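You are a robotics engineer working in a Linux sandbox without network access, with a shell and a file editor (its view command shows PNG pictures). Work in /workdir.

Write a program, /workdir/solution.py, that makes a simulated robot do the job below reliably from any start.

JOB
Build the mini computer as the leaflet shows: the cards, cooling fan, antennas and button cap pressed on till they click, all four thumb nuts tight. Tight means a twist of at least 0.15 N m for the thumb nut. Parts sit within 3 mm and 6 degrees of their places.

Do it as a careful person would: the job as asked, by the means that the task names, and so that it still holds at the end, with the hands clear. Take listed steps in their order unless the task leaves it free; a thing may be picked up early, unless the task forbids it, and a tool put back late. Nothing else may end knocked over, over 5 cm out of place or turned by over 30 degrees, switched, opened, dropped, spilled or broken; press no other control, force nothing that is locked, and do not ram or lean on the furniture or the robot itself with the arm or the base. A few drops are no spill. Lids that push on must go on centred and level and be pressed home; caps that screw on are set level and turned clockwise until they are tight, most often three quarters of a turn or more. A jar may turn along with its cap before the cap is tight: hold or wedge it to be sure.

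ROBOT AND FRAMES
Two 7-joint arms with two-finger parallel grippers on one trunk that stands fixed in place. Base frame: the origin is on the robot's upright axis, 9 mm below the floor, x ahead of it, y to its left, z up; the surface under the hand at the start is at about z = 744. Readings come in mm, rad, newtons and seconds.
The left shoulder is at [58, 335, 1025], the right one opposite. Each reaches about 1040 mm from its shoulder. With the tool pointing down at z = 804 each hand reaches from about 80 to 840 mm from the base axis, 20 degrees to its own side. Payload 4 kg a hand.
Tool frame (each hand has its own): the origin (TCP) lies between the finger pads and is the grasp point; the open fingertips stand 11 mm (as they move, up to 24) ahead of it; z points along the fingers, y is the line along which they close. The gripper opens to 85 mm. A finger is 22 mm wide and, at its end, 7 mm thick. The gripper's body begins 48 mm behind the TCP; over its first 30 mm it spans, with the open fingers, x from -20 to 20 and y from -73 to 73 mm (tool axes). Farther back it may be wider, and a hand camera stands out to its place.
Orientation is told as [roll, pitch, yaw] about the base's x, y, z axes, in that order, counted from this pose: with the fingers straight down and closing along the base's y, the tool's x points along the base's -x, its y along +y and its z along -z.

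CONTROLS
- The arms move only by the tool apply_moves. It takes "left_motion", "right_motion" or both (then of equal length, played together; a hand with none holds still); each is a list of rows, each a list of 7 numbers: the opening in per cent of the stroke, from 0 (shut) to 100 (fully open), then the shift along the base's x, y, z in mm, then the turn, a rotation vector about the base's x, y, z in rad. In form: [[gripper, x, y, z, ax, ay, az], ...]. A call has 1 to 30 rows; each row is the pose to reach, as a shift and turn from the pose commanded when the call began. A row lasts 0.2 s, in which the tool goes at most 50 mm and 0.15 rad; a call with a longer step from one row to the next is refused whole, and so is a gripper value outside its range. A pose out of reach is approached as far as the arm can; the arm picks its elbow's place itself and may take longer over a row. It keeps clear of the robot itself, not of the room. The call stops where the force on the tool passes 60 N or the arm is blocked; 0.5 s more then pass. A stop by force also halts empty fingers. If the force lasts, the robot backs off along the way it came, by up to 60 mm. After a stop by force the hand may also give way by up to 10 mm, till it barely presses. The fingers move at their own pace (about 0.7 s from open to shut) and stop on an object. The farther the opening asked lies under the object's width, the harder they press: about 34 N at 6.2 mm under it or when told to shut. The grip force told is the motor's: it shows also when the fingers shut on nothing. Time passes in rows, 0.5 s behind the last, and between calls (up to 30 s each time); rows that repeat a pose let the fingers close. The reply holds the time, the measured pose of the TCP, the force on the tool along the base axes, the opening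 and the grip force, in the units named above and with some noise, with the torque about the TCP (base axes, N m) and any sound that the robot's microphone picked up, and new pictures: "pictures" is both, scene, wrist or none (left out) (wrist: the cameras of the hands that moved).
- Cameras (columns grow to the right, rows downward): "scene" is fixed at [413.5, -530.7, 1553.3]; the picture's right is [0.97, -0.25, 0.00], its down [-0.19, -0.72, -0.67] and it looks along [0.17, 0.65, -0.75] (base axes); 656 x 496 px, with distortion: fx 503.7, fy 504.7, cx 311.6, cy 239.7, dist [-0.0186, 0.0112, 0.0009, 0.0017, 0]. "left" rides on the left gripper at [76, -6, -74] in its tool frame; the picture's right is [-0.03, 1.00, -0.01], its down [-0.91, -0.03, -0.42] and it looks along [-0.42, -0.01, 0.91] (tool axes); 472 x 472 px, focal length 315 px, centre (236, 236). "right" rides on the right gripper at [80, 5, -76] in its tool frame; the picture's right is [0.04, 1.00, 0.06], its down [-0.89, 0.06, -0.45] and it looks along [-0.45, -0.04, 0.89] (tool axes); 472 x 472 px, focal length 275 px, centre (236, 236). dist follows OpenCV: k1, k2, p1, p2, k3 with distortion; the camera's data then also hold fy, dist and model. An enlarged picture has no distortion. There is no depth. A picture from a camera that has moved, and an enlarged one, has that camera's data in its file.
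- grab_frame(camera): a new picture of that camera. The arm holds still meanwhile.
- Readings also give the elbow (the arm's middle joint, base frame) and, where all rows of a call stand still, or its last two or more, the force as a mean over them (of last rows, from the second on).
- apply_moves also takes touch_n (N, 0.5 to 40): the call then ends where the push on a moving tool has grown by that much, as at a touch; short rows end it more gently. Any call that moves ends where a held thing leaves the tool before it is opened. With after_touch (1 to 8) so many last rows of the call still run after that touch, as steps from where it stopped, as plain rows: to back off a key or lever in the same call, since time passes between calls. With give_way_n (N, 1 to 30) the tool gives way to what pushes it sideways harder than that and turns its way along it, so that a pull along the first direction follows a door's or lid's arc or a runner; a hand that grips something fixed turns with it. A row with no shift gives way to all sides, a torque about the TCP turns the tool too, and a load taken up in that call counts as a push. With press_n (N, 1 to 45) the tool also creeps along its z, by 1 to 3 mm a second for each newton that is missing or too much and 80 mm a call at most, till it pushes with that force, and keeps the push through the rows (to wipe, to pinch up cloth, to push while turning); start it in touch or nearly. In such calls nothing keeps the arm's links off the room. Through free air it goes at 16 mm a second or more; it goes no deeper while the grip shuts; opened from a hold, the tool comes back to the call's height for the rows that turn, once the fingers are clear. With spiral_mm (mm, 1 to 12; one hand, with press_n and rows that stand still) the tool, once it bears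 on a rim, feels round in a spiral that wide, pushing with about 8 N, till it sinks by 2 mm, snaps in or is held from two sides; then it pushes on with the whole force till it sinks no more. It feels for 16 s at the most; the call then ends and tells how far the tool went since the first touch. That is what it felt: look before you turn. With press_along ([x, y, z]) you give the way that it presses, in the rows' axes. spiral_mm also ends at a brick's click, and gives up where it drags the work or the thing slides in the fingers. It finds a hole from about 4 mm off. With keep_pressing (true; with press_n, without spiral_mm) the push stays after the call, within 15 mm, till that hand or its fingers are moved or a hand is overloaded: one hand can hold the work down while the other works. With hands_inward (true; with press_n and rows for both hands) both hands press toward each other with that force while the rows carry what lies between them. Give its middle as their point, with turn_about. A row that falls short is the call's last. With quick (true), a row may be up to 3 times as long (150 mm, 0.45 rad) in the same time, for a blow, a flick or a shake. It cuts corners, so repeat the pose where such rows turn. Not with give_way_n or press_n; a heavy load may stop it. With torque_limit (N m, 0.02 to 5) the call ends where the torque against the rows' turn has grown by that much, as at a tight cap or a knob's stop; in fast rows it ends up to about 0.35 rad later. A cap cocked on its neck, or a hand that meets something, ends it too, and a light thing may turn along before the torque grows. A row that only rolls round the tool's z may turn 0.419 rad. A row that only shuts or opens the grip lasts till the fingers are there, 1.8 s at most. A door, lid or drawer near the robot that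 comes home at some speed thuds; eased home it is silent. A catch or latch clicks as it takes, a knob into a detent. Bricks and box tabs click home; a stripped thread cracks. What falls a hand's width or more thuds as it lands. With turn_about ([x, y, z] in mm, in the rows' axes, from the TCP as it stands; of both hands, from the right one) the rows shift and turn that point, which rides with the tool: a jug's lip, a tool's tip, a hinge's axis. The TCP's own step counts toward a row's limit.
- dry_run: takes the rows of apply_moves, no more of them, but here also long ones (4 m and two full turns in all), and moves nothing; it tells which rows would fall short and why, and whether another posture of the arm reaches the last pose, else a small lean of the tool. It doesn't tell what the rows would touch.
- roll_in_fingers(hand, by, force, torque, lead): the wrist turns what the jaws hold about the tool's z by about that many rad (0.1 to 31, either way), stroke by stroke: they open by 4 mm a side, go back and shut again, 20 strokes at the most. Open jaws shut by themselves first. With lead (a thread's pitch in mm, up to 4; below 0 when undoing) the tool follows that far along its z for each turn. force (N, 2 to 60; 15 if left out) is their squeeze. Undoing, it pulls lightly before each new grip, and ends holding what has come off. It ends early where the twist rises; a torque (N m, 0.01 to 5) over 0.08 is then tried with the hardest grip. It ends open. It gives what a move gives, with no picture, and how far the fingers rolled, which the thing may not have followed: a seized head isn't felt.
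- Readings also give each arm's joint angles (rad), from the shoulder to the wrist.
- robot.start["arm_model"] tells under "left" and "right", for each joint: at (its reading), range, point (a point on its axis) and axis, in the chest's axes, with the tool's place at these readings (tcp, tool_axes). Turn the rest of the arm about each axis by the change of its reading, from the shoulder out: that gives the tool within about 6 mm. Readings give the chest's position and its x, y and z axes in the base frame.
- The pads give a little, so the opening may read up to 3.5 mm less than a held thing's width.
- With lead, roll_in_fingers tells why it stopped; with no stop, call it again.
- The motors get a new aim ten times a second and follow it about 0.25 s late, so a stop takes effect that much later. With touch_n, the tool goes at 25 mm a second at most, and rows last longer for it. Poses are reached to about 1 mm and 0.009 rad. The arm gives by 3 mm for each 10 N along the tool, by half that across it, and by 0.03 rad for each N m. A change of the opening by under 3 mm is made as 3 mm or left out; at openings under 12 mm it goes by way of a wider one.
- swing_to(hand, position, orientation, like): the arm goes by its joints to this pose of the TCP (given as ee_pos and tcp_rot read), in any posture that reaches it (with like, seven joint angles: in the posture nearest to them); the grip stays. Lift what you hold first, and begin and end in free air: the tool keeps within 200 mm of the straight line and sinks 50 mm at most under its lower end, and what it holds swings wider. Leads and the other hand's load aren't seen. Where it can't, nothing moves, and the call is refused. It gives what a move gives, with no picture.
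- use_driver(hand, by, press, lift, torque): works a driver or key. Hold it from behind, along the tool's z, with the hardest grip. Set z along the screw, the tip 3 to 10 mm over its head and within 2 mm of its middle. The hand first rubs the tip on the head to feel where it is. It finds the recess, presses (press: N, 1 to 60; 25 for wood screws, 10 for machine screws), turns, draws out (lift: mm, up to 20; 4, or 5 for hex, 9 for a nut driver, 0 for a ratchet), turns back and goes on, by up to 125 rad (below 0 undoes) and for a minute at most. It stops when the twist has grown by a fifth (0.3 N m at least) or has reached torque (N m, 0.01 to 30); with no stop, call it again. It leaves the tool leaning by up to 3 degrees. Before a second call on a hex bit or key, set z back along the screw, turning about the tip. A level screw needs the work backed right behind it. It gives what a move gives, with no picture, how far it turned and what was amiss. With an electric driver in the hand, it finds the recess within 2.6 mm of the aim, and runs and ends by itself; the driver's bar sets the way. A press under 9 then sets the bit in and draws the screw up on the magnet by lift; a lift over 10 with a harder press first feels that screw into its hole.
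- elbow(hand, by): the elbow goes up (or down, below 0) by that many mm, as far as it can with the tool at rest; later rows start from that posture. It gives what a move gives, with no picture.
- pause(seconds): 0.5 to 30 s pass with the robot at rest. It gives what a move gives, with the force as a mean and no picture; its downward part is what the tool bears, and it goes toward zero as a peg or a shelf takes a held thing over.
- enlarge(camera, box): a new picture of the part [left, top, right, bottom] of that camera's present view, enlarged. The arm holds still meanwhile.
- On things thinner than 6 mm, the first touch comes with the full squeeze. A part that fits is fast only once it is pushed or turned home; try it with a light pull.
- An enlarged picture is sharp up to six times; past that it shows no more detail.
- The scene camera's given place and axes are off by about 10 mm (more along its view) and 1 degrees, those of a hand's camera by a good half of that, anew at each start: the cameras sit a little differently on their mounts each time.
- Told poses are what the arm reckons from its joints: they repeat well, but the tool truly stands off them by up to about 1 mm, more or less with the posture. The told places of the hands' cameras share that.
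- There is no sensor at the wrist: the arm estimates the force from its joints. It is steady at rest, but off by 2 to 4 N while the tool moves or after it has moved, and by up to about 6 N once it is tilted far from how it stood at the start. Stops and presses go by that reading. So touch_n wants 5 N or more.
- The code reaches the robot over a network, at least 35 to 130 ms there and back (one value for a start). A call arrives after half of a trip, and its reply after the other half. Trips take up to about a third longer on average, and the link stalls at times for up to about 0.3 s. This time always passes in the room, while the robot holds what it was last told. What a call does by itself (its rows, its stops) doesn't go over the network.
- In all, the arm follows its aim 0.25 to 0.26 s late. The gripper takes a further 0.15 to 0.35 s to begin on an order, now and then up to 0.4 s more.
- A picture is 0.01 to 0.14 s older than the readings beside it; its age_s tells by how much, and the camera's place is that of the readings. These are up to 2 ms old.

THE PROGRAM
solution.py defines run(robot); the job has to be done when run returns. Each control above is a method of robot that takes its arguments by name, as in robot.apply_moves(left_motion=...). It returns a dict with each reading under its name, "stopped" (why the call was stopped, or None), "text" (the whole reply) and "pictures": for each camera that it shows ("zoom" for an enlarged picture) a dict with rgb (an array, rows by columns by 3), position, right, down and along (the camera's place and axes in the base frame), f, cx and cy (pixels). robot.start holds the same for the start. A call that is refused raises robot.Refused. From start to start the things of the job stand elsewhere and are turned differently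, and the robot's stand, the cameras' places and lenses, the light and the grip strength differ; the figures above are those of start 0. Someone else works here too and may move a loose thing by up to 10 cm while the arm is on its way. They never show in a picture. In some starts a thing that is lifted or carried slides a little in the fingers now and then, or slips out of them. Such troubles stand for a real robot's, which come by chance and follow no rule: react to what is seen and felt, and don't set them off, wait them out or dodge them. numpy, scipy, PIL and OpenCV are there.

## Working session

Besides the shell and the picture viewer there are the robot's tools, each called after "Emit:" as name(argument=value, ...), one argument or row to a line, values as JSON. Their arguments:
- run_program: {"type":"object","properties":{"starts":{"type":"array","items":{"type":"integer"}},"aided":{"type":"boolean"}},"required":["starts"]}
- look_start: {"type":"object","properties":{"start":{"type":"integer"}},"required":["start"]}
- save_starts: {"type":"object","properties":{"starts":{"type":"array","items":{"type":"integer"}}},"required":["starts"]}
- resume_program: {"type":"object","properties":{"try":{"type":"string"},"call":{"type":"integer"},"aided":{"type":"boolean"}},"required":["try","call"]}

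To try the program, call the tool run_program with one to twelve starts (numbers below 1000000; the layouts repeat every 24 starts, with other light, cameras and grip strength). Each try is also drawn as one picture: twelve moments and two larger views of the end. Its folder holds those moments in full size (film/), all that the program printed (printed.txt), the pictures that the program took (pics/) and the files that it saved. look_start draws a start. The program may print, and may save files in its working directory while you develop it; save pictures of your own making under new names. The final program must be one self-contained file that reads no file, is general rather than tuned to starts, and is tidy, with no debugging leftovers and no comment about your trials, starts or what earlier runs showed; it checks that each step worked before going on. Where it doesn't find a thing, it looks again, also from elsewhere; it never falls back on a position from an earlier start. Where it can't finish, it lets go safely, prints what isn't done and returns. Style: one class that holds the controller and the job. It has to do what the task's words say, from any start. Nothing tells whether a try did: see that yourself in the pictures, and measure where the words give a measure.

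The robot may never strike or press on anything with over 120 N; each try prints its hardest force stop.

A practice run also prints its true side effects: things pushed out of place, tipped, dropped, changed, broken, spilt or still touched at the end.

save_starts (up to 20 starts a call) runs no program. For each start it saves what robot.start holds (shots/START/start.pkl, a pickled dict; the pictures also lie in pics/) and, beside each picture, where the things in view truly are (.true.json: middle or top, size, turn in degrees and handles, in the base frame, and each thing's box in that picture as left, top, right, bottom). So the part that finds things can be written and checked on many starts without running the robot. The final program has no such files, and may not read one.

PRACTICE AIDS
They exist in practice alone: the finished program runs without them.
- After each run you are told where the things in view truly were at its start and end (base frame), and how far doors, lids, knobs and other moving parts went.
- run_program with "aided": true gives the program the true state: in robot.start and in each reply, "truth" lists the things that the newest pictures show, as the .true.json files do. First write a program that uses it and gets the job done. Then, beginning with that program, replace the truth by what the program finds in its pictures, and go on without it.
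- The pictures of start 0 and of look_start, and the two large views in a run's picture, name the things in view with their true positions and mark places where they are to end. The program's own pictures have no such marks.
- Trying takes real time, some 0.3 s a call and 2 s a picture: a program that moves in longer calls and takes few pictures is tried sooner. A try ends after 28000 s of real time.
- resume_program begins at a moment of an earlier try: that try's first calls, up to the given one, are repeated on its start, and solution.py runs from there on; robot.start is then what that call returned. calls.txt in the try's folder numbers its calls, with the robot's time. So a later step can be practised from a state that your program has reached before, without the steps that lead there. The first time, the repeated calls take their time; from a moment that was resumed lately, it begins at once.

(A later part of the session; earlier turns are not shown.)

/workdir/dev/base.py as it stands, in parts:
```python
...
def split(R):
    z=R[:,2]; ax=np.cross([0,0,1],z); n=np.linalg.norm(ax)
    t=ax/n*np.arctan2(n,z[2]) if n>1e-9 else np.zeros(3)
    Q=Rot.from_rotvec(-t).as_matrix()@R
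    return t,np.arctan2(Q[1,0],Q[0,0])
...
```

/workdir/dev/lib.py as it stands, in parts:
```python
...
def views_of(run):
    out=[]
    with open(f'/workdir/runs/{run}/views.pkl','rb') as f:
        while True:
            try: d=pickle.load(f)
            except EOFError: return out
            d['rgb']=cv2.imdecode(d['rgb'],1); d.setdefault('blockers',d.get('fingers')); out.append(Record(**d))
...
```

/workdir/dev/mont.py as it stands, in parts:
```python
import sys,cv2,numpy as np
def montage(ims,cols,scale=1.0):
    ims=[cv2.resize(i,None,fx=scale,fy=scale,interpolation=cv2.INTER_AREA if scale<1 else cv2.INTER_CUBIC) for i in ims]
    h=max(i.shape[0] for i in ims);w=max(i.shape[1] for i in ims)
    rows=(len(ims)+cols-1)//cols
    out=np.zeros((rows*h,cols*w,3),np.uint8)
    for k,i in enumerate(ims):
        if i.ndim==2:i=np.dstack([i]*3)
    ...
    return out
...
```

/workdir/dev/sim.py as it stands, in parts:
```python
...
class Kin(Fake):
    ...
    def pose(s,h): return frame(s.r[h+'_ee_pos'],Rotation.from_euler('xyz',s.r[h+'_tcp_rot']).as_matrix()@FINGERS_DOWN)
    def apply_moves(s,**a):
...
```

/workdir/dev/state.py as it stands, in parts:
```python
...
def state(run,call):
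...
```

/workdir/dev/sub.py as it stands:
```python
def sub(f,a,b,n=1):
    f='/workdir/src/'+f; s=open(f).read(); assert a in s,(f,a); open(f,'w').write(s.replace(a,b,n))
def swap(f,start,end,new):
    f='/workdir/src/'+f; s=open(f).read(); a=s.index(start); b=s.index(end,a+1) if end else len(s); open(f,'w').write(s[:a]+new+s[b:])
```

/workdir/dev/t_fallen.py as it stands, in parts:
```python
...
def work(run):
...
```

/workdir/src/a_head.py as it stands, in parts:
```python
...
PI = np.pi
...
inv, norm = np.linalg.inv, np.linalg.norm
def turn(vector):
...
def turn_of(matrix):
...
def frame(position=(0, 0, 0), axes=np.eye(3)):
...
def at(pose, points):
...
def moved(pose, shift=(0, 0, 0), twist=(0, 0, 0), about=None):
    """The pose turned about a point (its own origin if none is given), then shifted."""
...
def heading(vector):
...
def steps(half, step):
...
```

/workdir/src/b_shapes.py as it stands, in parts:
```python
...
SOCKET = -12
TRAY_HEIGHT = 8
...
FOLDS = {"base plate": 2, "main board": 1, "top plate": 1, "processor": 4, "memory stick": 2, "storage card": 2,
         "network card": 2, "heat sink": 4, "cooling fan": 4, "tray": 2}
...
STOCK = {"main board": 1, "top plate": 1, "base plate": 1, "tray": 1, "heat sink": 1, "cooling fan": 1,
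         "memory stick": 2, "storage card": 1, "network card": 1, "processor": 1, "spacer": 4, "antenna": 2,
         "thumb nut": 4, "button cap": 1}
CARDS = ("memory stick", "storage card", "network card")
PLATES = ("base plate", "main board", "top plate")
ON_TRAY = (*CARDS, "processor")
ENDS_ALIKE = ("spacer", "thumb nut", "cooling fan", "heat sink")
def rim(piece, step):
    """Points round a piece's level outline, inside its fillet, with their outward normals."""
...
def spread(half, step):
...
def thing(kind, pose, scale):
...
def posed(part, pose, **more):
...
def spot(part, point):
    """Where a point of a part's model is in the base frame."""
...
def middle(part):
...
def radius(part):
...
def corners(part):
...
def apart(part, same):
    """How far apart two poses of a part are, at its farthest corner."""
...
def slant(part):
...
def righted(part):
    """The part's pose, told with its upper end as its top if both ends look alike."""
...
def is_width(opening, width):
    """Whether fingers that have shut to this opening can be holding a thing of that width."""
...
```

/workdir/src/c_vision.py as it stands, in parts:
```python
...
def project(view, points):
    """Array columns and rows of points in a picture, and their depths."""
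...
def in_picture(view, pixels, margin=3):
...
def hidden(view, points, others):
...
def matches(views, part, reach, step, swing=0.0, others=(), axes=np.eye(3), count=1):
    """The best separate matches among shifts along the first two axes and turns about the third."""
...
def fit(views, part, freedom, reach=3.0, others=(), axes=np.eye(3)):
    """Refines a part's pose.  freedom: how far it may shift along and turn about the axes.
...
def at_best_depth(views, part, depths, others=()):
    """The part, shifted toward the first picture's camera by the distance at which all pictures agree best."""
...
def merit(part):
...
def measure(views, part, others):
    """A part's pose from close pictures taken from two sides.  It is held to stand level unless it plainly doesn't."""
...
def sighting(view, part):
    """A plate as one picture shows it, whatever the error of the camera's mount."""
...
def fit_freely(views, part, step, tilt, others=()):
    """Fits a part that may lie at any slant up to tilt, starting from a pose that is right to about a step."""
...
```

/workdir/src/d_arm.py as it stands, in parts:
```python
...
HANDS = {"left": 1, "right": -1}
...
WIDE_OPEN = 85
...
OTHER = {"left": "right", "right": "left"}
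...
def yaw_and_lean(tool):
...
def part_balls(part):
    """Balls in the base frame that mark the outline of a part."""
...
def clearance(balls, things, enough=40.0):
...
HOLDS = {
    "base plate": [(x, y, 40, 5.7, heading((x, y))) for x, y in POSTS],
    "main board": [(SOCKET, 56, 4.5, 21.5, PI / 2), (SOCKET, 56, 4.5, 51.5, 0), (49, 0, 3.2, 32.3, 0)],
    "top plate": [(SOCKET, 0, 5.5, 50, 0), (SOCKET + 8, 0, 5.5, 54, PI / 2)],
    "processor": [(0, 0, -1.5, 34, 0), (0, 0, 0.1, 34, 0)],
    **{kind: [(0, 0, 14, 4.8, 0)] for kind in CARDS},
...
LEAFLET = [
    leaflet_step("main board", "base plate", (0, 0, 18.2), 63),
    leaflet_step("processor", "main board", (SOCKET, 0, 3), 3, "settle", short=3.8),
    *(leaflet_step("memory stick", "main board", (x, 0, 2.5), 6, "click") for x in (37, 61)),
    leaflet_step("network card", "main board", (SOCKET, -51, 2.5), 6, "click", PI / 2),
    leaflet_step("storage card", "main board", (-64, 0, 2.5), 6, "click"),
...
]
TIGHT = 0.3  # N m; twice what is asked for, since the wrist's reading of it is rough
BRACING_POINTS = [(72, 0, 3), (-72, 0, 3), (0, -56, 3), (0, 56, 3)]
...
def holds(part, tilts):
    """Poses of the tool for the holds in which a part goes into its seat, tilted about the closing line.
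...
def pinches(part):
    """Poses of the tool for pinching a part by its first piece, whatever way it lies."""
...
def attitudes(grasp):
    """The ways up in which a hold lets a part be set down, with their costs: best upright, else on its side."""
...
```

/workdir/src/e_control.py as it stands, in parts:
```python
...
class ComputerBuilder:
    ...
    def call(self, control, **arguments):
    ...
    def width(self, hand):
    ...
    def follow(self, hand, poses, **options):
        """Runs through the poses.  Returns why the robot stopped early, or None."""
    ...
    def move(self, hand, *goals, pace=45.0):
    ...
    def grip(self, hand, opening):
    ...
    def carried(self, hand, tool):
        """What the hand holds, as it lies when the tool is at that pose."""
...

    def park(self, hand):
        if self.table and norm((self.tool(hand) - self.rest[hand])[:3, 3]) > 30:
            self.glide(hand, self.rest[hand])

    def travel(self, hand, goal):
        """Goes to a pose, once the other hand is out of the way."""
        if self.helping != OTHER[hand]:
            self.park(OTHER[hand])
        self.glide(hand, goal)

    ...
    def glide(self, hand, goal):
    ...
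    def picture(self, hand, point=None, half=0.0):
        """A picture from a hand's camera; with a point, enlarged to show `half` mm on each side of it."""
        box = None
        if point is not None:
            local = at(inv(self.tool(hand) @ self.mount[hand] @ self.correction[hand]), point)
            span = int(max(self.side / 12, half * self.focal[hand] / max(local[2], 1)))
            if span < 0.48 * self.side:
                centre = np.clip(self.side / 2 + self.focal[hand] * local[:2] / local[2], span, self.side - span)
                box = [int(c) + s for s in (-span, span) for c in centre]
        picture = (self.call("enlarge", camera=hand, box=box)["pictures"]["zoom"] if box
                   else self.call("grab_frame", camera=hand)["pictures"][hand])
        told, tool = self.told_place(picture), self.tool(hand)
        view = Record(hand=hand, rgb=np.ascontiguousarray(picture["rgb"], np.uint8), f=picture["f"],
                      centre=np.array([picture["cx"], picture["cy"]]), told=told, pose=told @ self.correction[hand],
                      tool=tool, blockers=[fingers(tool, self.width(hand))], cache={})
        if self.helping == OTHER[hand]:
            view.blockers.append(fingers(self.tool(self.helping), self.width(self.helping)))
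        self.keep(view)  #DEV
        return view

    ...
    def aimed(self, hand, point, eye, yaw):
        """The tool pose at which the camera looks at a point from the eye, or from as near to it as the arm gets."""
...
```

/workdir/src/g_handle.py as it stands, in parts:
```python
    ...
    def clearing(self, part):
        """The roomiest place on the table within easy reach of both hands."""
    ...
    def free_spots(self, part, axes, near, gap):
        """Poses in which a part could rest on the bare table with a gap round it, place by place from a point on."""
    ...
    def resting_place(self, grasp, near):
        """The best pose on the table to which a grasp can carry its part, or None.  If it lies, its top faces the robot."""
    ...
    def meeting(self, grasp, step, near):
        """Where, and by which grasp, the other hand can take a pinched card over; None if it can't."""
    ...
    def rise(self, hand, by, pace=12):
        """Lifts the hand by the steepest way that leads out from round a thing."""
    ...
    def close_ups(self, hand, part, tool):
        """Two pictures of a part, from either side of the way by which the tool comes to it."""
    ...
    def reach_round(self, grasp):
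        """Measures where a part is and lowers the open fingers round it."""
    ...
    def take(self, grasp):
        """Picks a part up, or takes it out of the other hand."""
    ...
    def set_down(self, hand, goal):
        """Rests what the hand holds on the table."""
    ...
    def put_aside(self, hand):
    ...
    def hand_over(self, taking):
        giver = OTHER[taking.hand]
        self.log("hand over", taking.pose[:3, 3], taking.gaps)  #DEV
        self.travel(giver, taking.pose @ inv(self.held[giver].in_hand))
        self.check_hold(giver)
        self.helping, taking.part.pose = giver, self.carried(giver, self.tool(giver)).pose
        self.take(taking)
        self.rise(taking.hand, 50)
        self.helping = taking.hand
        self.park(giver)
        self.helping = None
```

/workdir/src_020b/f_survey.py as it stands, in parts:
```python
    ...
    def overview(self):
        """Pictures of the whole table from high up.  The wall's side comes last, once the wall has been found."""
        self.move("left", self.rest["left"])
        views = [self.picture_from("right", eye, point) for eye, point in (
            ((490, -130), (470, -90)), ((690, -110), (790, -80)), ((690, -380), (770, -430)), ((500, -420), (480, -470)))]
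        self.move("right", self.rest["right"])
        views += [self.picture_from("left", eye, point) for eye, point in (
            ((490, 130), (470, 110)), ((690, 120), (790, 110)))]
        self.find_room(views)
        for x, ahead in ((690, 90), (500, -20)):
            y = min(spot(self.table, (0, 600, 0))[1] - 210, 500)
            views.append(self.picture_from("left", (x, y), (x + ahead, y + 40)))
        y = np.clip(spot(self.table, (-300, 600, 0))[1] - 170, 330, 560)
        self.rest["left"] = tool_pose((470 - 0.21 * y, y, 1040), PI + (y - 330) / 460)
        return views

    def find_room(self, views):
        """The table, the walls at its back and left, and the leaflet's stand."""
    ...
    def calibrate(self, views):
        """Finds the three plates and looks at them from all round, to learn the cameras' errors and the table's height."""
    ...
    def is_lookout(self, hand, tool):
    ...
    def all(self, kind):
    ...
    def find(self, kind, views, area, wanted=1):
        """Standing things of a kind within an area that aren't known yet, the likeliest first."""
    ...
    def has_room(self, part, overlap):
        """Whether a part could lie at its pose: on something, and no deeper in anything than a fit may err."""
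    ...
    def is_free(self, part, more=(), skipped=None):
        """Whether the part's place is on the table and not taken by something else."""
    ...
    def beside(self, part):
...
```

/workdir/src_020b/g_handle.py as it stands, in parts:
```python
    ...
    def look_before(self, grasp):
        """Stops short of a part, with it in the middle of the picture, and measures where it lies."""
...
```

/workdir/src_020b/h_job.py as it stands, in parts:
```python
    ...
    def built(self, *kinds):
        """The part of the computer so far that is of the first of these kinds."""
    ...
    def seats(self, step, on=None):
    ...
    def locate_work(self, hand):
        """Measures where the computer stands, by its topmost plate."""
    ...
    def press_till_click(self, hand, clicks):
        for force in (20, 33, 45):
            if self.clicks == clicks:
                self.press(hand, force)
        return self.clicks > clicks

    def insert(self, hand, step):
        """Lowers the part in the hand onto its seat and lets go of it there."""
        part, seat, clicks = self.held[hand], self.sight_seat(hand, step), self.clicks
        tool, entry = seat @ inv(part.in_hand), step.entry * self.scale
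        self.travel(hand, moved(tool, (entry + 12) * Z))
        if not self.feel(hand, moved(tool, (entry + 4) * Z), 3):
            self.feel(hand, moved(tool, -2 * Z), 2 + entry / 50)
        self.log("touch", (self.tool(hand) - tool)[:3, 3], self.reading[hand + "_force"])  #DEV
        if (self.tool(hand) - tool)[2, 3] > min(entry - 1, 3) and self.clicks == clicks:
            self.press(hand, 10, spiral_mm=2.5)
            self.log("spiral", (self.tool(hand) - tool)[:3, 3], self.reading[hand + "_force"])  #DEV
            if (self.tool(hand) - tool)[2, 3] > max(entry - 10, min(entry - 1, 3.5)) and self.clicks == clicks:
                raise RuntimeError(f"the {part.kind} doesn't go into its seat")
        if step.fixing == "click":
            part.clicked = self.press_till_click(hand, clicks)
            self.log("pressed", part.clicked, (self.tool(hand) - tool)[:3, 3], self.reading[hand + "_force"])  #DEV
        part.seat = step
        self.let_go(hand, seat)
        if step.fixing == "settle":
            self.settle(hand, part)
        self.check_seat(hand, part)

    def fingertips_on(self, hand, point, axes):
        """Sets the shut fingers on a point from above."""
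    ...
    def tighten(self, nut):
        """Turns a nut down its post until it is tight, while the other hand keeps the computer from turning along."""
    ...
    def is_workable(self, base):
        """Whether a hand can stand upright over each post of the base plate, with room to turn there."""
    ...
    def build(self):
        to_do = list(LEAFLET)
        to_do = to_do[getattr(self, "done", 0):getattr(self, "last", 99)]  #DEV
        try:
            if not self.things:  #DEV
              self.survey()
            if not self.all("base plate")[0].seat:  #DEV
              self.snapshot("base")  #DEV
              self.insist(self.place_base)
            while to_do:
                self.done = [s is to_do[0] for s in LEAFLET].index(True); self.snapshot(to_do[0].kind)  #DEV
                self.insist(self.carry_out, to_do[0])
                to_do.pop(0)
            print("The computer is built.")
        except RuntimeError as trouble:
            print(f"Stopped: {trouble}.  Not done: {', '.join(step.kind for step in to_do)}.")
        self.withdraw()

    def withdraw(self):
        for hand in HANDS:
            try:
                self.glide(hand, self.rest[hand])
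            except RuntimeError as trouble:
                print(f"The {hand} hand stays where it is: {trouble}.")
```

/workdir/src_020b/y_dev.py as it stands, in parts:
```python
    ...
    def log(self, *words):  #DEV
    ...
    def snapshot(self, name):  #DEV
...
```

```bash
cd /workdir && awk '/^\[(53[5-9]|54[0-2]|55[4-9]|56[0-9]) /' runs/020_start10/log.txt | cut -c1-220; awk '$1>=535 && $1<=540 || $1>=556 && $1<=562' runs/020_start10/trace.txt | sed 's/ q \[.*\] \[[-0-9., ]*\]//' | cut -c1-250; ls runs/020_start10; cd dev; python3 - <<'E'
from lib import *
V=views_of('020_start10')
for v in V[143:]:
    print(v.number,[(t['centre'],t.get('tilt')) for t in v.truth or [] if t['name']=='antenna'])
E
```

```text
[536 v143] touch [ 0.25 -0.23  0.81] [-0.6, 1.7, 4.1]
[539 v143] apply_moves heard: snap
[539 v143] pressed True [ 1.35  0.97 -0.09] [-12.0, -6.2, 44.7]
[542 v144] seated [0.15 0.09 0.18] [ 0.02 -0.08 -0.  ] 1.0
[542 v144] ===== antenna
[542 v144] plan right 1 0.14 [ 688.34 -394.6   746.05] [632.99 -12.34 804.84] ((-3.1415926535897856), ([-0.  , -0.15,  0.  ])) ((-2.85037428187079), ([ 0.04, -0.14,  0.  ]))
[554 v147] work top plate [-0.29  0.07] -0.06 0.65 0.99 198
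[555 v148] hold antenna [-0.   -0.17 -0.12] [ 0.01  0.09 -0.07] 1.0 [11.62  9.83  0.11] [  0.02   0.09 -10.71] 0.62 w 8.6
[558 v148] touch [-0.4   0.31  0.51] [0.2, 1.1, 4.5]
[561 v148] pressed False [ 3.2   1.71 -0.49] [-9.6, -5.0, 44.3]
[564 v149] seated [ 0.32 -0.33  1.31] [ 0.05 -0.19  0.  ] 0.99
535 apply_moves right {'right_motion': 4, 'touch_n': 7} t 1912.9 [567.4, -31.2, 870.8] [0.005, 0.002, -2.849] F [0.2, 1.7, 1.0] T [-0.28, -0.33, 0.01] w 8.6 86.4 
536 apply_moves right {'right_motion': 7, 'touch_n': 7} t 1914.9 [567.9, -32.0, 861.1] [0.005, 0.003, -2.849] F [-0.6, 1.7, 4.1] T [-0.29, -0.13, 0.15] w 8.6 86.6 
537 apply_moves right {'right_motion': 6, 'press_n': 20, 'press_along': [0, 0, -1]} t 1916.6 [568.3, -31.6, 860.9] [0.005, 0.007, -2.848] F [-4.2, -0.8, 20.4] T [-0.43, 0.07, 0.17] w 8.6 87.0 
538 apply_moves right {'right_motion': 6, 'press_n': 33, 'press_along': [0, 0, -1]} t 1918.4 [570.1, -30.7, 860.8] [0.003, 0.014, -2.848] F [-5.9, -2.0, 32.0] T [-0.47, 0.11, 0.18] w 8.6 86.7 
539 apply_moves right {'right_motion': 6, 'press_n': 45, 'press_along': [0, 0, -1]} t 1920.2 [569.0, -30.8, 860.2] [0.004, 0.018, -2.849] F [-12.0, -6.2, 44.7] T [-0.38, 0.13, 0.23] w 8.6 86.8 ['heard: snap']
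540 apply_moves right {'right_motion': 2} t 1922.2 [568.7, -31.0, 860.1] [0.004, 0.019, -2.848] F [0.1, 1.2, 0.3] T [-0.12, -0.07, 0.16] w 14.0 0.0 
556 apply_moves right {'right_motion': 4} t 1948.8 [631.2, -12.4, 881.0] [0.002, 0.148, -2.847] F [1.1, 0.8, 0.4] T [-0.09, 0.05, 0.12] w 8.6 86.5 
557 apply_moves right {'right_motion': 4, 'touch_n': 7} t 1950.2 [632.2, -12.8, 873.9] [0.0, 0.157, -2.855] F [1.5, 0.9, 0.9] T [-0.15, 0.1, 0.19] w 8.6 87.0 
558 apply_moves right {'right_motion': 8, 'touch_n': 7} t 1952.3 [631.1, -12.4, 862.5] [0.002, 0.15, -2.855] F [0.2, 1.1, 4.5] T [-0.23, -0.01, 0.1] w 8.6 86.8 
559 apply_moves right {'right_motion': 6, 'press_n': 20, 'press_along': [0, 0, -1]} t 1954.1 [631.6, -12.3, 862.4] [0.001, 0.154, -2.855] F [-4.7, -1.9, 20.1] T [-0.4, 0.19, 0.06] w 8.6 86.6 
560 apply_moves right {'right_motion': 6, 'press_n': 33, 'press_along': [0, 0, -1]} t 1955.9 [634.5, -11.1, 861.6] [-0.002, 0.166, -2.855] F [-4.4, -1.8, 32.2] T [-0.38, 0.13, 0.03] w 8.6 86.7 
561 apply_moves right {'right_motion': 6, 'press_n': 45, 'press_along': [0, 0, -1]} t 1957.6 [634.7, -11.0, 861.5] [-0.002, 0.169, -2.857] F [-9.6, -5.0, 44.3] T [-0.43, 0.26, 0.02] w 8.6 86.7 
562 apply_moves right {'right_motion': 2} t 1960.0 [634.4, -10.9, 862.5] [-0.002, 0.169, -2.856] F [0.8, 1.2, 1.5] T [-0.24, 0.03, -0.1] w 14.0 0.2 
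calls.txt
film
film.png
log.txt
pics
printed.txt
solution.py
state_0057.pkl
state_0078.pkl
state_0103.pkl
state_0122.pkl
state_0141.pkl
state_0160.pkl
state_0179.pkl
state_0199.pkl
state_0221.pkl
state_0242.pkl
state_0262.pkl
state_0281.pkl
state_0301.pkl
state_0333.pkl
state_0353.pkl
state_0374.pkl
state_0393.pkl
state_0397.pkl
state_0414.pkl
state_0434.pkl
state_0454.pkl
state_0473.pkl
state_0478.pkl
state_0481.pkl
state_0499.pkl
state_0520.pkl
state_0542.pkl
trace.txt
views.pkl
143 []
144 []
145 []
146 []
147 []
148 []
149 []
```

```bash
cd /workdir && cat > solution.py <<'E'
def show(n,r):
    print(n,r['right_ee_pos'],r['right_tcp_rot'],r['right_force'],r['right_torque'],r['stopped'],[l for l in r['text'].split('\n') if 'heard' in l])
def run(robot):
    show('start',robot.start)
    for f in (20,33,45,45):
        try: show(f,robot.apply_moves(right_motion=[[0,0,0,0,0,0,0]]*6,press_n=f,press_along=[0,0,-1],give_way_n=2))
        except robot.Refused as e: print(e)
E
```

```text
(no output)
```

Emit:
resume_program(
  try="020_start10",
  call=558,
  aided=true,
)

```text
start 10: the program ran to its end; ended at 1959 s after 4 calls; force stops 0; side effects: mc aerial0 is still touched; picture: runs/021_start10/film.png
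truly, at the start (base frame, mm): base plate middle [613.0, -71.0, 777.0], turned 18.0 degrees; main board middle [401.0, 46.0, 748.0], turned -42.0 degrees; processor middle [598.0, -358.0, 756.0], turned -112.0 degrees; heat sink middle [719.0, 273.0, 751.0], turned 150.0 degrees; top plate middle [860.0, 208.0, 747.0], turned -82.0 degrees; spacer middle [779.0, -429.0, 760.0], turned 155.0 degrees; spacer middle [591.0, -296.0, 768.0], turned -93.0 degrees; spacer middle [772.0, -132.0, 760.0], turned -29.0 degrees; spacer middle [531.0, -405.0, 760.0], turned -26.0 degrees; memory stick middle [698.0, -215.0, 761.0], turned -102.0 degrees; memory stick middle [691.0, -250.0, 761.0], turned -102.0 degrees; storage card middle [684.0, -285.0, 761.0], turned -102.0 degrees; network card middle [618.0, -235.0, 761.0], turned -102.0 degrees; cooling fan middle [674.0, 171.0, 744.0], turned -95.0 degrees; thumb nut middle [475.0, 341.0, 744.0], turned -153.0 degrees; thumb nut middle [805.0, -164.0, 744.0], turned -168.0 degrees
truly, at the end (base frame, mm): 
start [631.2, -12.2, 862.4] [0.002, 0.15, -2.856] [0.2, 1.1, 4.5] [-0.23, -0.01, 0.1] None []
20 [631.7, -12.5, 862.3] [-0.005, 0.154, -2.857] [-0.9, 0.0, 18.5] [-0.28, 0.02, -0.02] None []
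33 [631.4, -13.0, 862.2] [-0.009, 0.166, -2.857] [-2.7, -0.7, 32.6] [-0.22, 0.05, -0.07] None []
45 [630.7, -13.2, 861.3] [-0.007, 0.174, -2.849] [-0.9, -0.4, 43.3] [-0.21, 0.08, -0.02] None ['heard: snap']
45 [630.6, -13.2, 861.3] [-0.007, 0.178, -2.848] [-0.3, -0.3, 45.5] [-0.18, 0.09, -0.03] None []
```

```bash
cd /workdir/dev && python3 - <<'E'
s=open('e.py').read()
a=s.index('    def hold_on(self, part):')
s=s[:a]+'''    def look_at_seat(self, part):
        """How a part that has been put on its seat really lies.  If it isn't there at all, it counts as lost."""
        hand = part.grasp.hand
        views = self.close_ups(hand, part, part.pose @ inv(part.grasp.in_hand))
        if part.kind not in PLATES:
            self.check_work(hand)
        seen = measure(views, part, self.beside(part))
        seen.proud = (middle(seen) - middle(part))[2]
        self.log("seated", part.kind, middle(seen) - middle(part), slant(seen) * 57.3, seen.score, seen.quality, *measure.info)  #DEV
        if merit(seen) < 0.12 or norm((middle(seen) - middle(part))[:2]) > 6:
            self.lose(part)
            raise RuntimeError(f"the {part.kind} isn't on its seat")
        return seen

    def nudge(self, part, reach):
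        """With the fingertips, presses a part till it clicks, or rubs it about lightly so that it sinks off a rim."""
        hand, clicks = part.grasp.hand, self.clicks
        self.fingertips_on(hand, spot(part, part.shape.centres[-1] * 0 + PRESS_HEIGHT(part) * Z), (part.pose @ inv(part.grasp.in_hand))[:3, :3])
        if part.seat.fixing == "click":
            part.fixed = self.press_till_click(hand, clicks)
        else:
            here = moved(self.tool(hand), -1.2 * Z)
            self.follow(hand, [here, *(moved(here, turn(k * PI / 4 * Z) @ X * reach) for k in range(10)), here, here])
            self.log("rubbed", (self.tool(hand) - here)[:3, 3], self.reading[hand + "_force"])  #DEV
        self.rise(hand, 70, 20)

    def secure(self, part):
        """Makes sure that a part is down on its seat.  One that stays well above it is to be taken off again."""
        seen, clicking = self.look_at_seat(part), part.seat.fixing == "click"
        for reach in (1.8, 3.0) if part.seat.fixing else ():
            if seen.proud < 7 and not part.fixed and (clicking or seen.proud > 0.9):
                self.nudge(part, reach)
                seen = self.look_at_seat(part)
        if seen.proud > 3 and not part.fixed:
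            part.seat, part.pose = None, seen.pose
        if seen.proud > (0.8 if clicking else 3) and not part.fixed:
            raise RuntimeError(f"the {part.kind} doesn't go home")

\'\'\')
'''
s=s.replace('part.shape.centres[-1] * 0 + PRESS_HEIGHT(part) * Z','crown(part.shape) * Z')
s=s.replace('''for force in (20, 33, 45):''','''for force in (22, 35, 45, 45):''').replace('give_way_n=6','give_way_n=2')
s=s.replace('''        part.seat = step
''','''        part.seat, part.grasp = step, grasp
''')
s+='''
sub('b_shapes.py','def apart(','def crown(shape):\\n    """The height of a model on its upright axis."""\\n    return (shape.centres + shape.halves)[(abs(shape.centres) < shape.halves)[:, :2].all(1), 2].max()\\n\\n\\ndef apart(')
sub('d_arm.py','(SOCKET, 0, 8.2), 5),','(SOCKET, 0, 8.2), 5, "settle"),')
sub('h_job.py','sorted(self.grasps(nut, (0,)), key=lambda grasp: -grasp.cost)','reversed(self.grasps(nut, holds(nut, (0,))))')
swap('h_job.py','        seen = self.look_before(grasp)','    def is_workable',"""        self.reach_round(grasp)
        clicks = self.clicks  #DEV
        for _ in range(7):
            reply = self.call("roll_in_fingers", hand=hand, by=20.0, lead=1.0, torque=TIGHT)
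            self.log("rolled", (self.tool(hand) @ grasp.in_hand - nut.pose)[:3, 3], self.reading[OTHER[hand] + "_force"])  #DEV
            if reply["stopped"]:
                break
        self.opening[hand] = self.width(hand)
        self.rise(hand, 60)
        self.unbrace()
        nut.grasp, nut.pose[2, 3] = grasp, self.seats(nut.seat)[0][2, 3] - nut.seat.short * self.scale
        seen = self.look_at_seat(nut)
        if seen.proud > 3:
            nut.pose = seen.pose
        if seen.proud > 3 or not any(word in (reply["stopped"] or "") for word in ("torque asked", "too hard")):
            raise RuntimeError("the thumb nut doesn't get tight")

    def unbrace(self):
        \\"\\"\\"Takes the helping hand away from the work.\\"\\"\\"
        hand = self.helping
        self.helping = OTHER[hand]
        self.move(hand, self.tool(hand) @ frame(-40 * Z), pace=12)
        self.park(hand)
        self.helping = None

""".replace('        clicks = self.clicks  #DEV\\n',''))
swap('h_job.py','    def place_base','    def withdraw',open('/tmp/job_tail.txt').read())
swap('f_survey.py','    def find_fallen','    def has_room',open('/tmp/fallen.txt').read())
swap('f_survey.py','    def lose',None,open('/tmp/lost.txt').read())
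swap('f_survey.py','    def take_stock','    def is_lookout',open('/tmp/stock.txt').read())
sub('f_survey.py',"""return spot(trays[0], trays[0].shape.high)[2] if trays else self.table_z""","""return self.table_z + TRAY_HEIGHT * self.scale * bool(trays)""")
sub('f_survey.py',"""def is_free(self, part, more=(), skipped=None):""","""def is_free(self, part, more):""")
sub('f_survey.py',"""[*self.beside(skipped), *more]""","""[*self.things, *more]""")
sub('f_survey.py',"""            plates += self.find(kind, views, self.table)[:1]
""","""            found = self.find(kind, views, self.table, 2)
            if not found:
                raise RuntimeError(f"the {kind} can't be found")
            self.log("sightings", [round(max(merit(sighting(view, part)) for view in views), 2) for part in found])  #DEV
            plates.append(max(found, key=lambda part: max(merit(sighting(view, part)) for view in views)))
""")
sub('f_survey.py','return sorted(found, key=lambda part: -part.score * part.quality)','return sorted(found, key=merit, reverse=True)')
'''
open('e.py','w').write(s)
E
cat > /tmp/job_tail.txt <<'E'
    def place_base(self):
        """The leaflet's first step: the base plate, drawn nearer if its posts are out of reach."""
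        if self.holder():
            self.put_aside(self.holder())
        base = self.loose("base plate")[0]
        if not self.is_workable(base):
            goals = (pose for poses in self.free_spots(base, base.pose[:3, :3], base.pose[:3, 3], 12) for pose in poses
                     if self.is_workable(posed(base, moved(pose, 5 * X))))
            plan = next(filter(None, (self.plan(base, [goal]) for goal in goals)), None)
            if not plan:
                raise RuntimeError("there is no room for the base plate within reach")
            self.log("base move", (plan.goal - base.pose)[:3, 3], turn_of(plan.goal @ inv(base.pose)), plan.hand, plan.cost)  #DEV
            self.take(plan)
            self.set_down(plan.hand, plan.goal)
        base.seat = True
        if not self.locate_work(self.look_round(middle(base), count=2), 130):
            base.seat = None
            self.lose(base)
            raise RuntimeError("the base plate isn't where it was")

    def holder(self):
        return next((hand for hand in HANDS if self.held[hand]), None)

    def choose(self, step):
        """The grasp that gets a part for the step to its seat, or else into the other hand, or else to lie better."""
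        parts = self.loose(step.kind)
        plans = [plan for plan in (self.plan(part, self.seats(step), step.entry) for part in parts) if plan]
        if plans:
            return min(plans, key=cost_of)
        for part in sorted(parts, key=lambda part: len(part.balked)):
            grasps, near = self.grasps(part, [*holds(part, steps(1.2, 0.15)), *pinches(part)]), self.clearing(part)
            self.log("grasps", len(grasps))  #DEV
            for grasp in grasps:
                if self.meeting(grasp, step, near):
                    return grasp
            for grasp in sorted(filter(attitudes, grasps), key=lambda grasp: grasp.cost + attitudes(grasp)[0].cost):
                if self.resting_place(grasp, near) is not None:
                    return grasp
        self.lose(parts[0])
        raise RuntimeError(f"neither hand can take the {step.kind}")

    def fetch(self, step):
        """Gets a part for the step into a hand, in a hold that suits its seat.  Returns that hand."""
        for _ in range(10):
            hand = self.holder()
            if not hand:
                grasp = self.choose(step)
                self.log("plan", grasp.hand, grasp.tries, grasp.cost, grasp.part.pose[:3, 3], *yaw_and_lean(grasp.part.pose @ inv(grasp.in_hand)), grasp.width)  #DEV
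                self.take(grasp)
            elif self.suits(self.held[hand], step):
                return hand
            elif taking := self.meeting(self.held[hand], step, self.clearing(None)):
                self.hand_over(taking)
            else:
                self.put_aside(hand)
        raise RuntimeError(f"no hand gets the {step.kind} to its seat")

    def carry_out(self, step):
        if not any(part.seat is step for part in self.things):
            self.insert(self.fetch(step), step)
        part = next(part for part in self.things if part.seat is step)
        if step.fixing == "thread":
            self.snapshot("tighten")  #DEV
            self.tighten(part)
        elif not part.fixed:
            self.secure(part)

    def recover(self):
        """Notes what has slipped out of the hands and brings them into free air."""
        for hand, grasp in self.held.items():
            if grasp and not is_width(self.width(hand), grasp.width):
                self.lose(self.carried(hand, self.tool(hand)))
                self.held[hand] = None
        for hand in HANDS:
            if hand != self.helping and self.tool(hand)[2, 3] < self.table_z + 160:
                self.rise(hand, self.table_z + 170 - self.tool(hand)[2, 3])
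        if self.helping:
            self.unbrace()

    def insist(self, action, *arguments):
        """Does something, and again after tidying up if it goes wrong."""
        for attempt in range(ATTEMPTS):
            try:
                if attempt:
                    self.recover()
                    self.snapshot("again")  #DEV
                return action(*arguments)
            except RuntimeError as trouble:
                self.log("TROUBLE", trouble)  #DEV
                print(f"Setback: {trouble}.")
        raise RuntimeError(f"{ATTEMPTS} attempts have failed")

    def build(self):
        to_do = list(LEAFLET)
        to_do = to_do[getattr(self, "done", 0):getattr(self, "last", 99)]  #DEV
        try:
            self.insist(self.survey)
            self.snapshot("base")  #DEV
            self.insist(self.place_base)
            while to_do:
                self.done = [s is to_do[0] for s in LEAFLET].index(True); self.snapshot(to_do[0].kind)  #DEV
                self.insist(self.carry_out, to_do[0])
                to_do.pop(0)
            print("The computer is built.")
        except RuntimeError as trouble:
            print(f"Stopped: {trouble}.  Not done: {', '.join(step.kind for step in to_do)}.")
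        self.withdraw()

E
cat > /tmp/fallen.txt <<'E'
    def find_fallen(self, kind, views, places, reach, tilts):
        """Unknown things of a kind near the places, on whatever face and on whatever they lie, the likeliest first."""
        model = thing(kind, np.eye(4), self.scale)
        step, peaks = float(np.clip(radius(model) / 9, 3, 10)), []
        most = 0.2 if kind in PLATES else PI / 2 if kind in ENDS_ALIKE else PI
        for place, tilt, view in product(places, [tilt for tilt in tilts if tilt <= most], views):
            part = posed(model, frame(axes=turn(tilt * Y)))
            part.pose = moved(part.pose, (*place[:2], self.table_z + 8 + np.ptp(corners(part)[:, 2]) / 2) - middle(part))
            if in_picture(view, project(view, middle(part))[0], -30):
                swing, rest = PI if tilt % PI else PI / FOLDS.get(kind, np.inf), [v for v in views if v is not view]
                peaks += [at_best_depth([view, *rest], peak, np.arange(-12, 85, step))
                          for peak in matches([view], part, reach, step, swing, count=3) if peak.score > 0.15]
        found = []
        for peak in sorted(peaks, key=lambda peak: -peak.score):
            if len(found) < 10 and self.has_room(peak, 8) and not any(apart(peak, p.peak) < 2 * step for p in found):
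                found.append(fit_freely(views, peak, step, 0.5 * (kind not in PLATES)))
                found[-1].peak, found[-1].pose = peak, righted(found[-1])
        found = sorted((part for part in found if self.has_room(part, 3.5)), key=merit, reverse=True)
        self.log(kind, [(middle(p).round().tolist(), round(slant(p) * 57.3), round(p.score, 2), round(p.quality, 2)) for p in found[:4]])  #DEV
        return found

E
cat > /tmp/stock.txt <<'E'
    def take_stock(self, views):
        for kind in STOCK:
            area = (self.all("tray") * (kind in ON_TRAY) + [self.table])[0]
            found = self.find(kind, views, area, self.missing(kind)) if self.missing(kind) else []
            self.things += [part for part in found[:self.missing(kind)] if merit(part) > 0.05]
        for tray in self.all("tray"):
            if sum(at(inv(tray.pose), middle(part))[0] for part in self.things if part.kind in CARDS) > 0:
                tray.pose = moved(tray.pose, twist=PI * Z)

    def missing(self, kind):
        return STOCK[kind] - len(self.all(kind))

E
cat > /tmp/lost.txt <<'E'
    def lose(self, part):
        self.things = self.beside(part)
        self.lost.append(part)

    def look_round(self, point, half=None, count=3):
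        """Pictures from several sides: of the table round a point, or close-ups that show `half` mm round it."""
        hand = min(HANDS, key=lambda hand: norm(point - self.shoulder[hand]) + 200 * bool(self.held[hand]))
        views, heights = [], (point[2] + 200, point[2] + 280) if half else (self.table_z + 340, self.table_z + 420)
        if not self.held[hand]:
            self.grip(hand, WIDE_OPEN)
        for height, angle in product(heights, (0, 1.6, -1.6, 0.8, -0.8)):
            eye = point * (1, 1, 0) + turn((heading(self.shoulder[hand] - point) + angle) * Z) @ (115, 0, height)
            tool = self.aimed(hand, point, eye, 0)
            if len(views) < count and self.is_lookout(hand, tool):
                self.travel(hand, tool)
                views.append(self.picture(hand, point if half else None, half))
        if not views:
            raise RuntimeError("no camera gets a view of the place")
        return views

    def review(self, views):
        """Notes which of the loose things that the pictures should show well are no longer there."""
        for part in [part for part in self.things if part.kind in HOLDS and not part.seat]:
            others = self.beside(part)
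            showing = [view for view in views if in_picture(view, project(view, corners(part))[0], 10).all()
                       and hidden(view, corners(part), [*view.blockers, *others]).mean() < 0.6]
            if len(showing) > 1 and fit(showing, part, (2, 2, 0, 0, 0, .03), 3, others).quality < 0.3:
                self.log("gone", part.kind, middle(part))  #DEV
                self.lose(part)

    def hunt(self, kind, views, area):
        """Looks closely at whatever in an area may be a missing thing of that kind, until one of them is."""
        reach = 16 * np.clip(radius(thing(kind, None, self.scale)) / 9, 3, 10)
        places = spot(area, list(product(*(spread(half, 1.9 * reach) for half in area.shape.high[:2]), [0])))
        tried = []
        for guess in self.find_fallen(kind, views, places, reach, (0, PI) if kind == "processor" else (0, PI / 2)):
            if len(tried) < 3 and all(norm(middle(guess) - place) > 20 for place in tried):
                tried.append(middle(guess))
                close = self.look_round(middle(guess), radius(guess) + 30)
                found = self.find_fallen(kind, close, tried[-1:], 25, PI * np.arange(9) / 8)
                if found and merit(found[0]) > 0.3:
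                    self.things.append(found[0])
                    return

    def loose(self, kind):
        """The parts of a kind that are still to be built in, after a search for what has been moved or has slipped."""
        while self.lost:
            part = self.lost.pop(0)
            if self.missing(part.kind):
                point = np.r_[middle(part)[:2], self.table_z]
                views = self.look_round(point)
                self.review(views)
                self.hunt(part.kind, views, thing("surroundings", frame(point), 1.0))
        if all(part.seat for part in self.all(kind)):
            self.hunt(kind, self.overview(), self.table)
        parts = [part for part in self.all(kind) if not part.seat]
        if not parts:
            raise RuntimeError(f"the {kind} can't be found")
        return parts

    def survey(self):
        if self.table and self.things[2:] and getattr(self, "resumed", 0): return  #DEV
        self.things, self.table = [], None
        views = self.overview()
        self.calibrate(list(views))
        self.take_stock(views)
E
python3 e.py && cat > e.py <<'E'
from sub import *
sub('f_survey.py','''        self.move("left", self.rest["left"])
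        views =''','''        views =''')
sub('f_survey.py','''        self.move("right", self.rest["right"])
''','')
sub('f_survey.py','''        self.find_room(views)
''','''        if not self.table:
            self.find_room(views)
''')
sub('f_survey.py','''PI + (y - 330) / 460)
''','''PI + (y - 330) / 460)
        for view in views:
            view.blockers, view.cache = view.blockers + self.all("leaflet"), {}
''')
swap('e_control.py','    def park','    def travel','''    def park(self, hand):
        if norm((self.tool(hand) - self.rest[hand])[:3, 3]) > 30:
            self.glide(hand, self.rest[hand])

''')
sub('e_control.py','''        if self.helping == OTHER[hand]:
            view.blockers''','''        if self.held[hand] and point is None:
            view.blockers.append(self.carried(hand, tool))
        if self.helping == OTHER[hand]:
            view.blockers''')
sub('d_arm.py','TIGHT = 0.3','ATTEMPTS = 8\nTIGHT = 0.3')
sub('h_job.py','''        if self.holder():
            self.put_aside(self.holder())
        base =''','''        if any(p.seat for p in self.things): return  #DEV
        if self.holder():
            self.put_aside(self.holder())
        base =''')
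swap('h_job.py','    def withdraw',None,'''    def withdraw(self):
        """Sets down what the hands still hold and takes them clear of the work."""
        self.recover()
        if self.holder():
            self.put_aside(self.holder())
        for hand in HANDS:
            self.park(hand)
''')
sub('h_job.py','''        self.withdraw()
''','''        try:
            self.insist(self.withdraw)
        except RuntimeError:
            print("The hands stay where they are.")
''')
sub('g_handle.py','''        self.rise(taking.hand, 50)
        self.helping = taking.hand
        self.park(giver)
        self.helping = None
''','''        self.unbrace()
''')
for f in ('g_handle.py','h_job.py'): sub(f,'unbrace','dismiss_helper',9)
E
python3 e.py; sed -n '/def park/,/def arm_can/p' ../src/e_control.py; grep -n "self.rest" ../src/*.py | cut -c1-170
```

```text
    def park(self, hand):
        if norm((self.tool(hand) - self.rest[hand])[:3, 3]) > 30:
            self.glide(hand, self.rest[hand])

    def travel(self, hand, goal):
        """Goes to a pose, once the other hand is out of the way."""
        if self.helping != OTHER[hand]:
            self.park(OTHER[hand])
        self.glide(hand, goal)

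    def arm_can(self, hand, poses):
../src/e_control.py:25:        self.rest = {"left": tool_pose((400, 330, 1040), PI), "right": tool_pose((350, -560, 1040), PI - 0.5)}
../src/e_control.py:120:            things.append(thing("parked hand", frame(self.rest[other][:3, 3]), 1.0))
../src/e_control.py:129:        if norm((self.tool(hand) - self.rest[hand])[:3, 3]) > 30:
../src/e_control.py:130:            self.glide(hand, self.rest[hand])
../src/f_survey.py:20:        self.rest["left"] = tool_pose((470 - 0.21 * y, y, 1040), PI + (y - 330) / 460)
../src/g_handle.py:192:        goal = self.resting_place(grasp, self.clearing(grasp.part))
../src/h_job.py:256:                if self.resting_place(grasp, near) is not None:
```

```bash
cd /workdir/dev && cat > e.py <<'E'
from sub import *
sub('h_job.py','''            if hand != self.helping and self.tool(hand)[2, 3] < self.table_z + 160:
                self.rise(hand, self.table_z + 170 - self.tool(hand)[2, 3])
''','''            by = max(self.table_z + 170 - self.tool(hand)[2, 3], 45 * bool(self.helping))
            if hand != self.helping and by > 10:
                self.rise(hand, by)
''')
E
python3 e.py; cat > dry.py <<'E'
# whole-job dry run on the kinematic stand-in, vision stubbed
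from sim import *
import lib
class Kin2(Kin):
    def apply_moves(s,**a):
        r=super().apply_moves(**a);b=s.b
        for h in HANDS:
            if b.opening[h]==0:
                g=b.held[h] or (b.taking if b.taking and b.taking.hand==h else None)
                if g: s.r[h+'_grip_width']=r[h+'_grip_width']=g.width
        if a.get('press_n',0)>20: r['text']='heard: snap'
        return r
    def roll_in_fingers(s,**a): return {**s.r,'stopped':'torque asked','text':''}
def dry(run,call=0,quiet=('plan','grasps','aside','hand over','TROUBLE','tight',"arm can't",'base move')):
    b=state(run,call);b.robot=Kin2(int(run.split('start')[1]));b.robot.b=b;b.reading=b.robot.r;b.taking=None;b.resumed=1
    for t in b.things: t.fixed=False;t.balked=()
    for tray in b.all('tray'):
        if sum(at(inv(tray.pose),middle(p))[0] for p in b.things if p.kind in CARDS and not p.seat)>0: tray.pose=moved(tray.pose,twist=PI*Z)
    b.held={h:None for h in HANDS};b.opening={h:85 for h in HANDS}
    b.log=lambda *a:print('  ',*[np.round(x,2) if isinstance(x,(float,np.ndarray,list)) else x for x in a]) if str(a[0]).startswith(quiet) else 0
    def m(v,p,o): return posed(p,p.pose,score=1,quality=1)
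    m.info=();lib.measure=m
    b.picture=lambda h,*a:Record(tool=b.tool(h));lib.fit=lambda v,p,*a,**k:posed(p,p.pose,quality=0,edge=Record(found=[]))
    b.check_hold=b.check_work=lambda h:0;b.locate_work=lambda *a:True
    take=b.take
    def t(g): b.taking=g;take(g);b.taking=None
    b.take=t
    for h in HANDS: b.move(h,b.rest[h]);b.call('elbow',hand=h,by=150)
    return b
if __name__=='__main__':
    for run in sys.argv[1:]:
        b=dry(run,0,('grasps','aside','hand over','TROUBLE','tight',"arm can't",'base move'));b.done=0;b.last=99;t0=time.time();b.build();print(run,time.time()-t0)
E
(python3 dry.py 020_start4 > /tmp/o1 2>&1 &  python3 dry.py 020_start5 >/tmp/o2 2>&1; wait); tail -20 /tmp/o1 /tmp/o2 2>/dev/null || (tail -n 20 /tmp/o1; tail -n 20 /tmp/o2)
```

```text
   grasps 302
   aside [ 423.1  -121.39  735.84] [-1.    0.06  0.  ] (np.float64(3.0815964616981906), array([ 0.047,  0.784, -0.   ]))
   grasps 302
   aside [ 423.1  -121.39  735.84] [-1.    0.06  0.  ] (np.float64(3.0815964616981906), array([ 0.047,  0.784, -0.   ]))
   TROUBLE no hand gets the spacer to its seat
Setback: no hand gets the spacer to its seat.
   grasps 302
   aside [ 423.1  -121.39  735.84] [-1.    0.06  0.  ] (np.float64(3.0815964616981906), array([ 0.047,  0.784, -0.   ]))
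   grasps 302
   aside [ 423.1  -121.39  735.84] [-1.    0.06  0.  ] (np.float64(3.0815964616981906), array([ 0.047,  0.784, -0.   ]))
   grasps 302
   aside [ 423.1  -121.39  735.84] [-1.    0.06  0.  ] (np.float64(3.0815964616981906), array([ 0.047,  0.784, -0.   ]))
   grasps 302
   aside [ 423.1  -121.39  735.84] [-1.    0.06  0.  ] (np.float64(3.0815964616981906), array([ 0.047,  0.784, -0.   ]))
   grasps 302
   aside [ 423.1  -121.39  735.84] [-1.    0.06  0.  ] (np.float64(3.0815964616981906), array([ 0.047,  0.784, -0.   ]))
   TROUBLE no hand gets the spacer to its seat
Setback: no hand gets the spacer to its seat.
Stopped: 8 attempts have failed.  Not done: spacer, top plate, thumb nut, thumb nut, thumb nut, thumb nut, button cap, antenna, antenna.
020_start4 125.14749670028687
   TROUBLE the fingertips found nothing to press on
Setback: the fingertips found nothing to press on.
   TROUBLE the fingertips found nothing to press on
Setback: the fingertips found nothing to press on.
   TROUBLE the fingertips found nothing to press on
Setback: the fingertips found nothing to press on.
   TROUBLE the fingertips found nothing to press on
Setback: the fingertips found nothing to press on.
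   TROUBLE the fingertips found nothing to press on
Setback: the fingertips found nothing to press on.
   TROUBLE the fingertips found nothing to press on
Setback: the fingertips found nothing to press on.
   TROUBLE the fingertips found nothing to press on
Setback: the fingertips found nothing to press on.
   TROUBLE the fingertips found nothing to press on
Setback: the fingertips found nothing to press on.
Stopped: 8 attempts have failed.  Not done: thumb nut, thumb nut, thumb nut, thumb nut, button cap, antenna, antenna.
020_start5 11.324735164642334
```

```bash
cd /workdir/dev && head -n 5 /tmp/o1; sed -i 's/^        if a.get(.press_n.,0)>20/        if a.get("touch_n") and any(b.opening[h]==0 and not b.held[h] and h+"_motion" in a for h in HANDS): r["stopped"]="touch"\n&/' dry.py; python3 - <<'E'
from dry import *
b=dry('020_start4')
p=max(b.all('spacer'),key=lambda p:p.pose[0,3]);print(p.pose[:3,3],clearance(part_balls(p),b.beside(p)))
print([(g.hand,round(g.cost,1),np.round(yaw_and_lean(p.pose@inv(g.in_hand))[1],2)) for g in b.grasps(p,holds(p,steps(1.2,.15)))][:5])
print([(g.hand,round(g.cost,1),np.round(yaw_and_lean(p.pose@inv(g.in_hand))[1],2),[round(a.cost) for a in attitudes(g)]) for g in b.grasps(p,pinches(p))][:5])
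near=b.clearing(p);p.pose=frame(near+7*Z,turn(-PI/2*Y))
G=sorted(filter(attitudes,b.grasps(p,pinches(p))),key=lambda g:g.cost+attitudes(g)[0].cost)
for g in G[:3]:
    a=attitudes(g)[0];print(g.cost,a.cost,a.axes,b.resting_place(g,near))
E
```

```text
   grasps 6
   aside [ 415.35 -137.31  735.84] [-0.66  0.75  0.  ] (np.float64(-0.8453943552890506), array([-0.588, -0.521,  0.   ]))
   grasps 349
   aside [ 423.1  -121.39  735.84] [-1.    0.06  0.  ] (np.float64(3.0815964616981906), array([ 0.047,  0.784, -0.   ]))
   grasps 302
[ 898.796 -258.129  728.806] 10.31971693826651
[]
[('right', np.float64(8.0), array([ 0.52, -0.59,  0.  ]), [-13, 2]), ('right', np.float64(8.0), array([ 0.52, -0.59,  0.  ]), [-13, 2]), ('right', np.float64(8.9), array([ 0.52, -0.59,  0.  ]), [-13, 2]), ('right', np.float64(8.9), array([ 0.52, -0.59,  0.  ]), [-13, 2]), ('right', np.float64(12.5), array([ 0.52, -0.59,  0.  ]), [-13, 2])]
6.200251715146456 -13.149449174795745 [[ 1.  0.  0.]
 [ 0. -1. -0.]
 [ 0.  0. -1.]] [[  0.     -0.     -1.    403.139]
 [ -0.      1.     -0.     40.   ]
 [  1.      0.      0.    735.848]
 [  0.      0.      0.      1.   ]]
4.783112928165755 -11.710131866303545 [[ 1.  0.  0.]
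 [ 0. -1. -0.]
 [ 0.  0. -1.]] [[  0.     -0.     -1.    403.139]
 [ -0.      1.     -0.     40.   ]
 [  1.      0.      0.    735.848]
 [  0.      0.      0.      1.   ]]
4.809607950174671 -11.710131866303545 [[ 1.  0.  0.]
 [ 0. -1. -0.]
 [ 0.  0. -1.]] [[ -0.5     0.866   0.    420.   ]
 [  0.866   0.5     0.     80.   ]
 [  0.      0.     -1.    775.084]
 [  0.      0.      0.      1.   ]]
```

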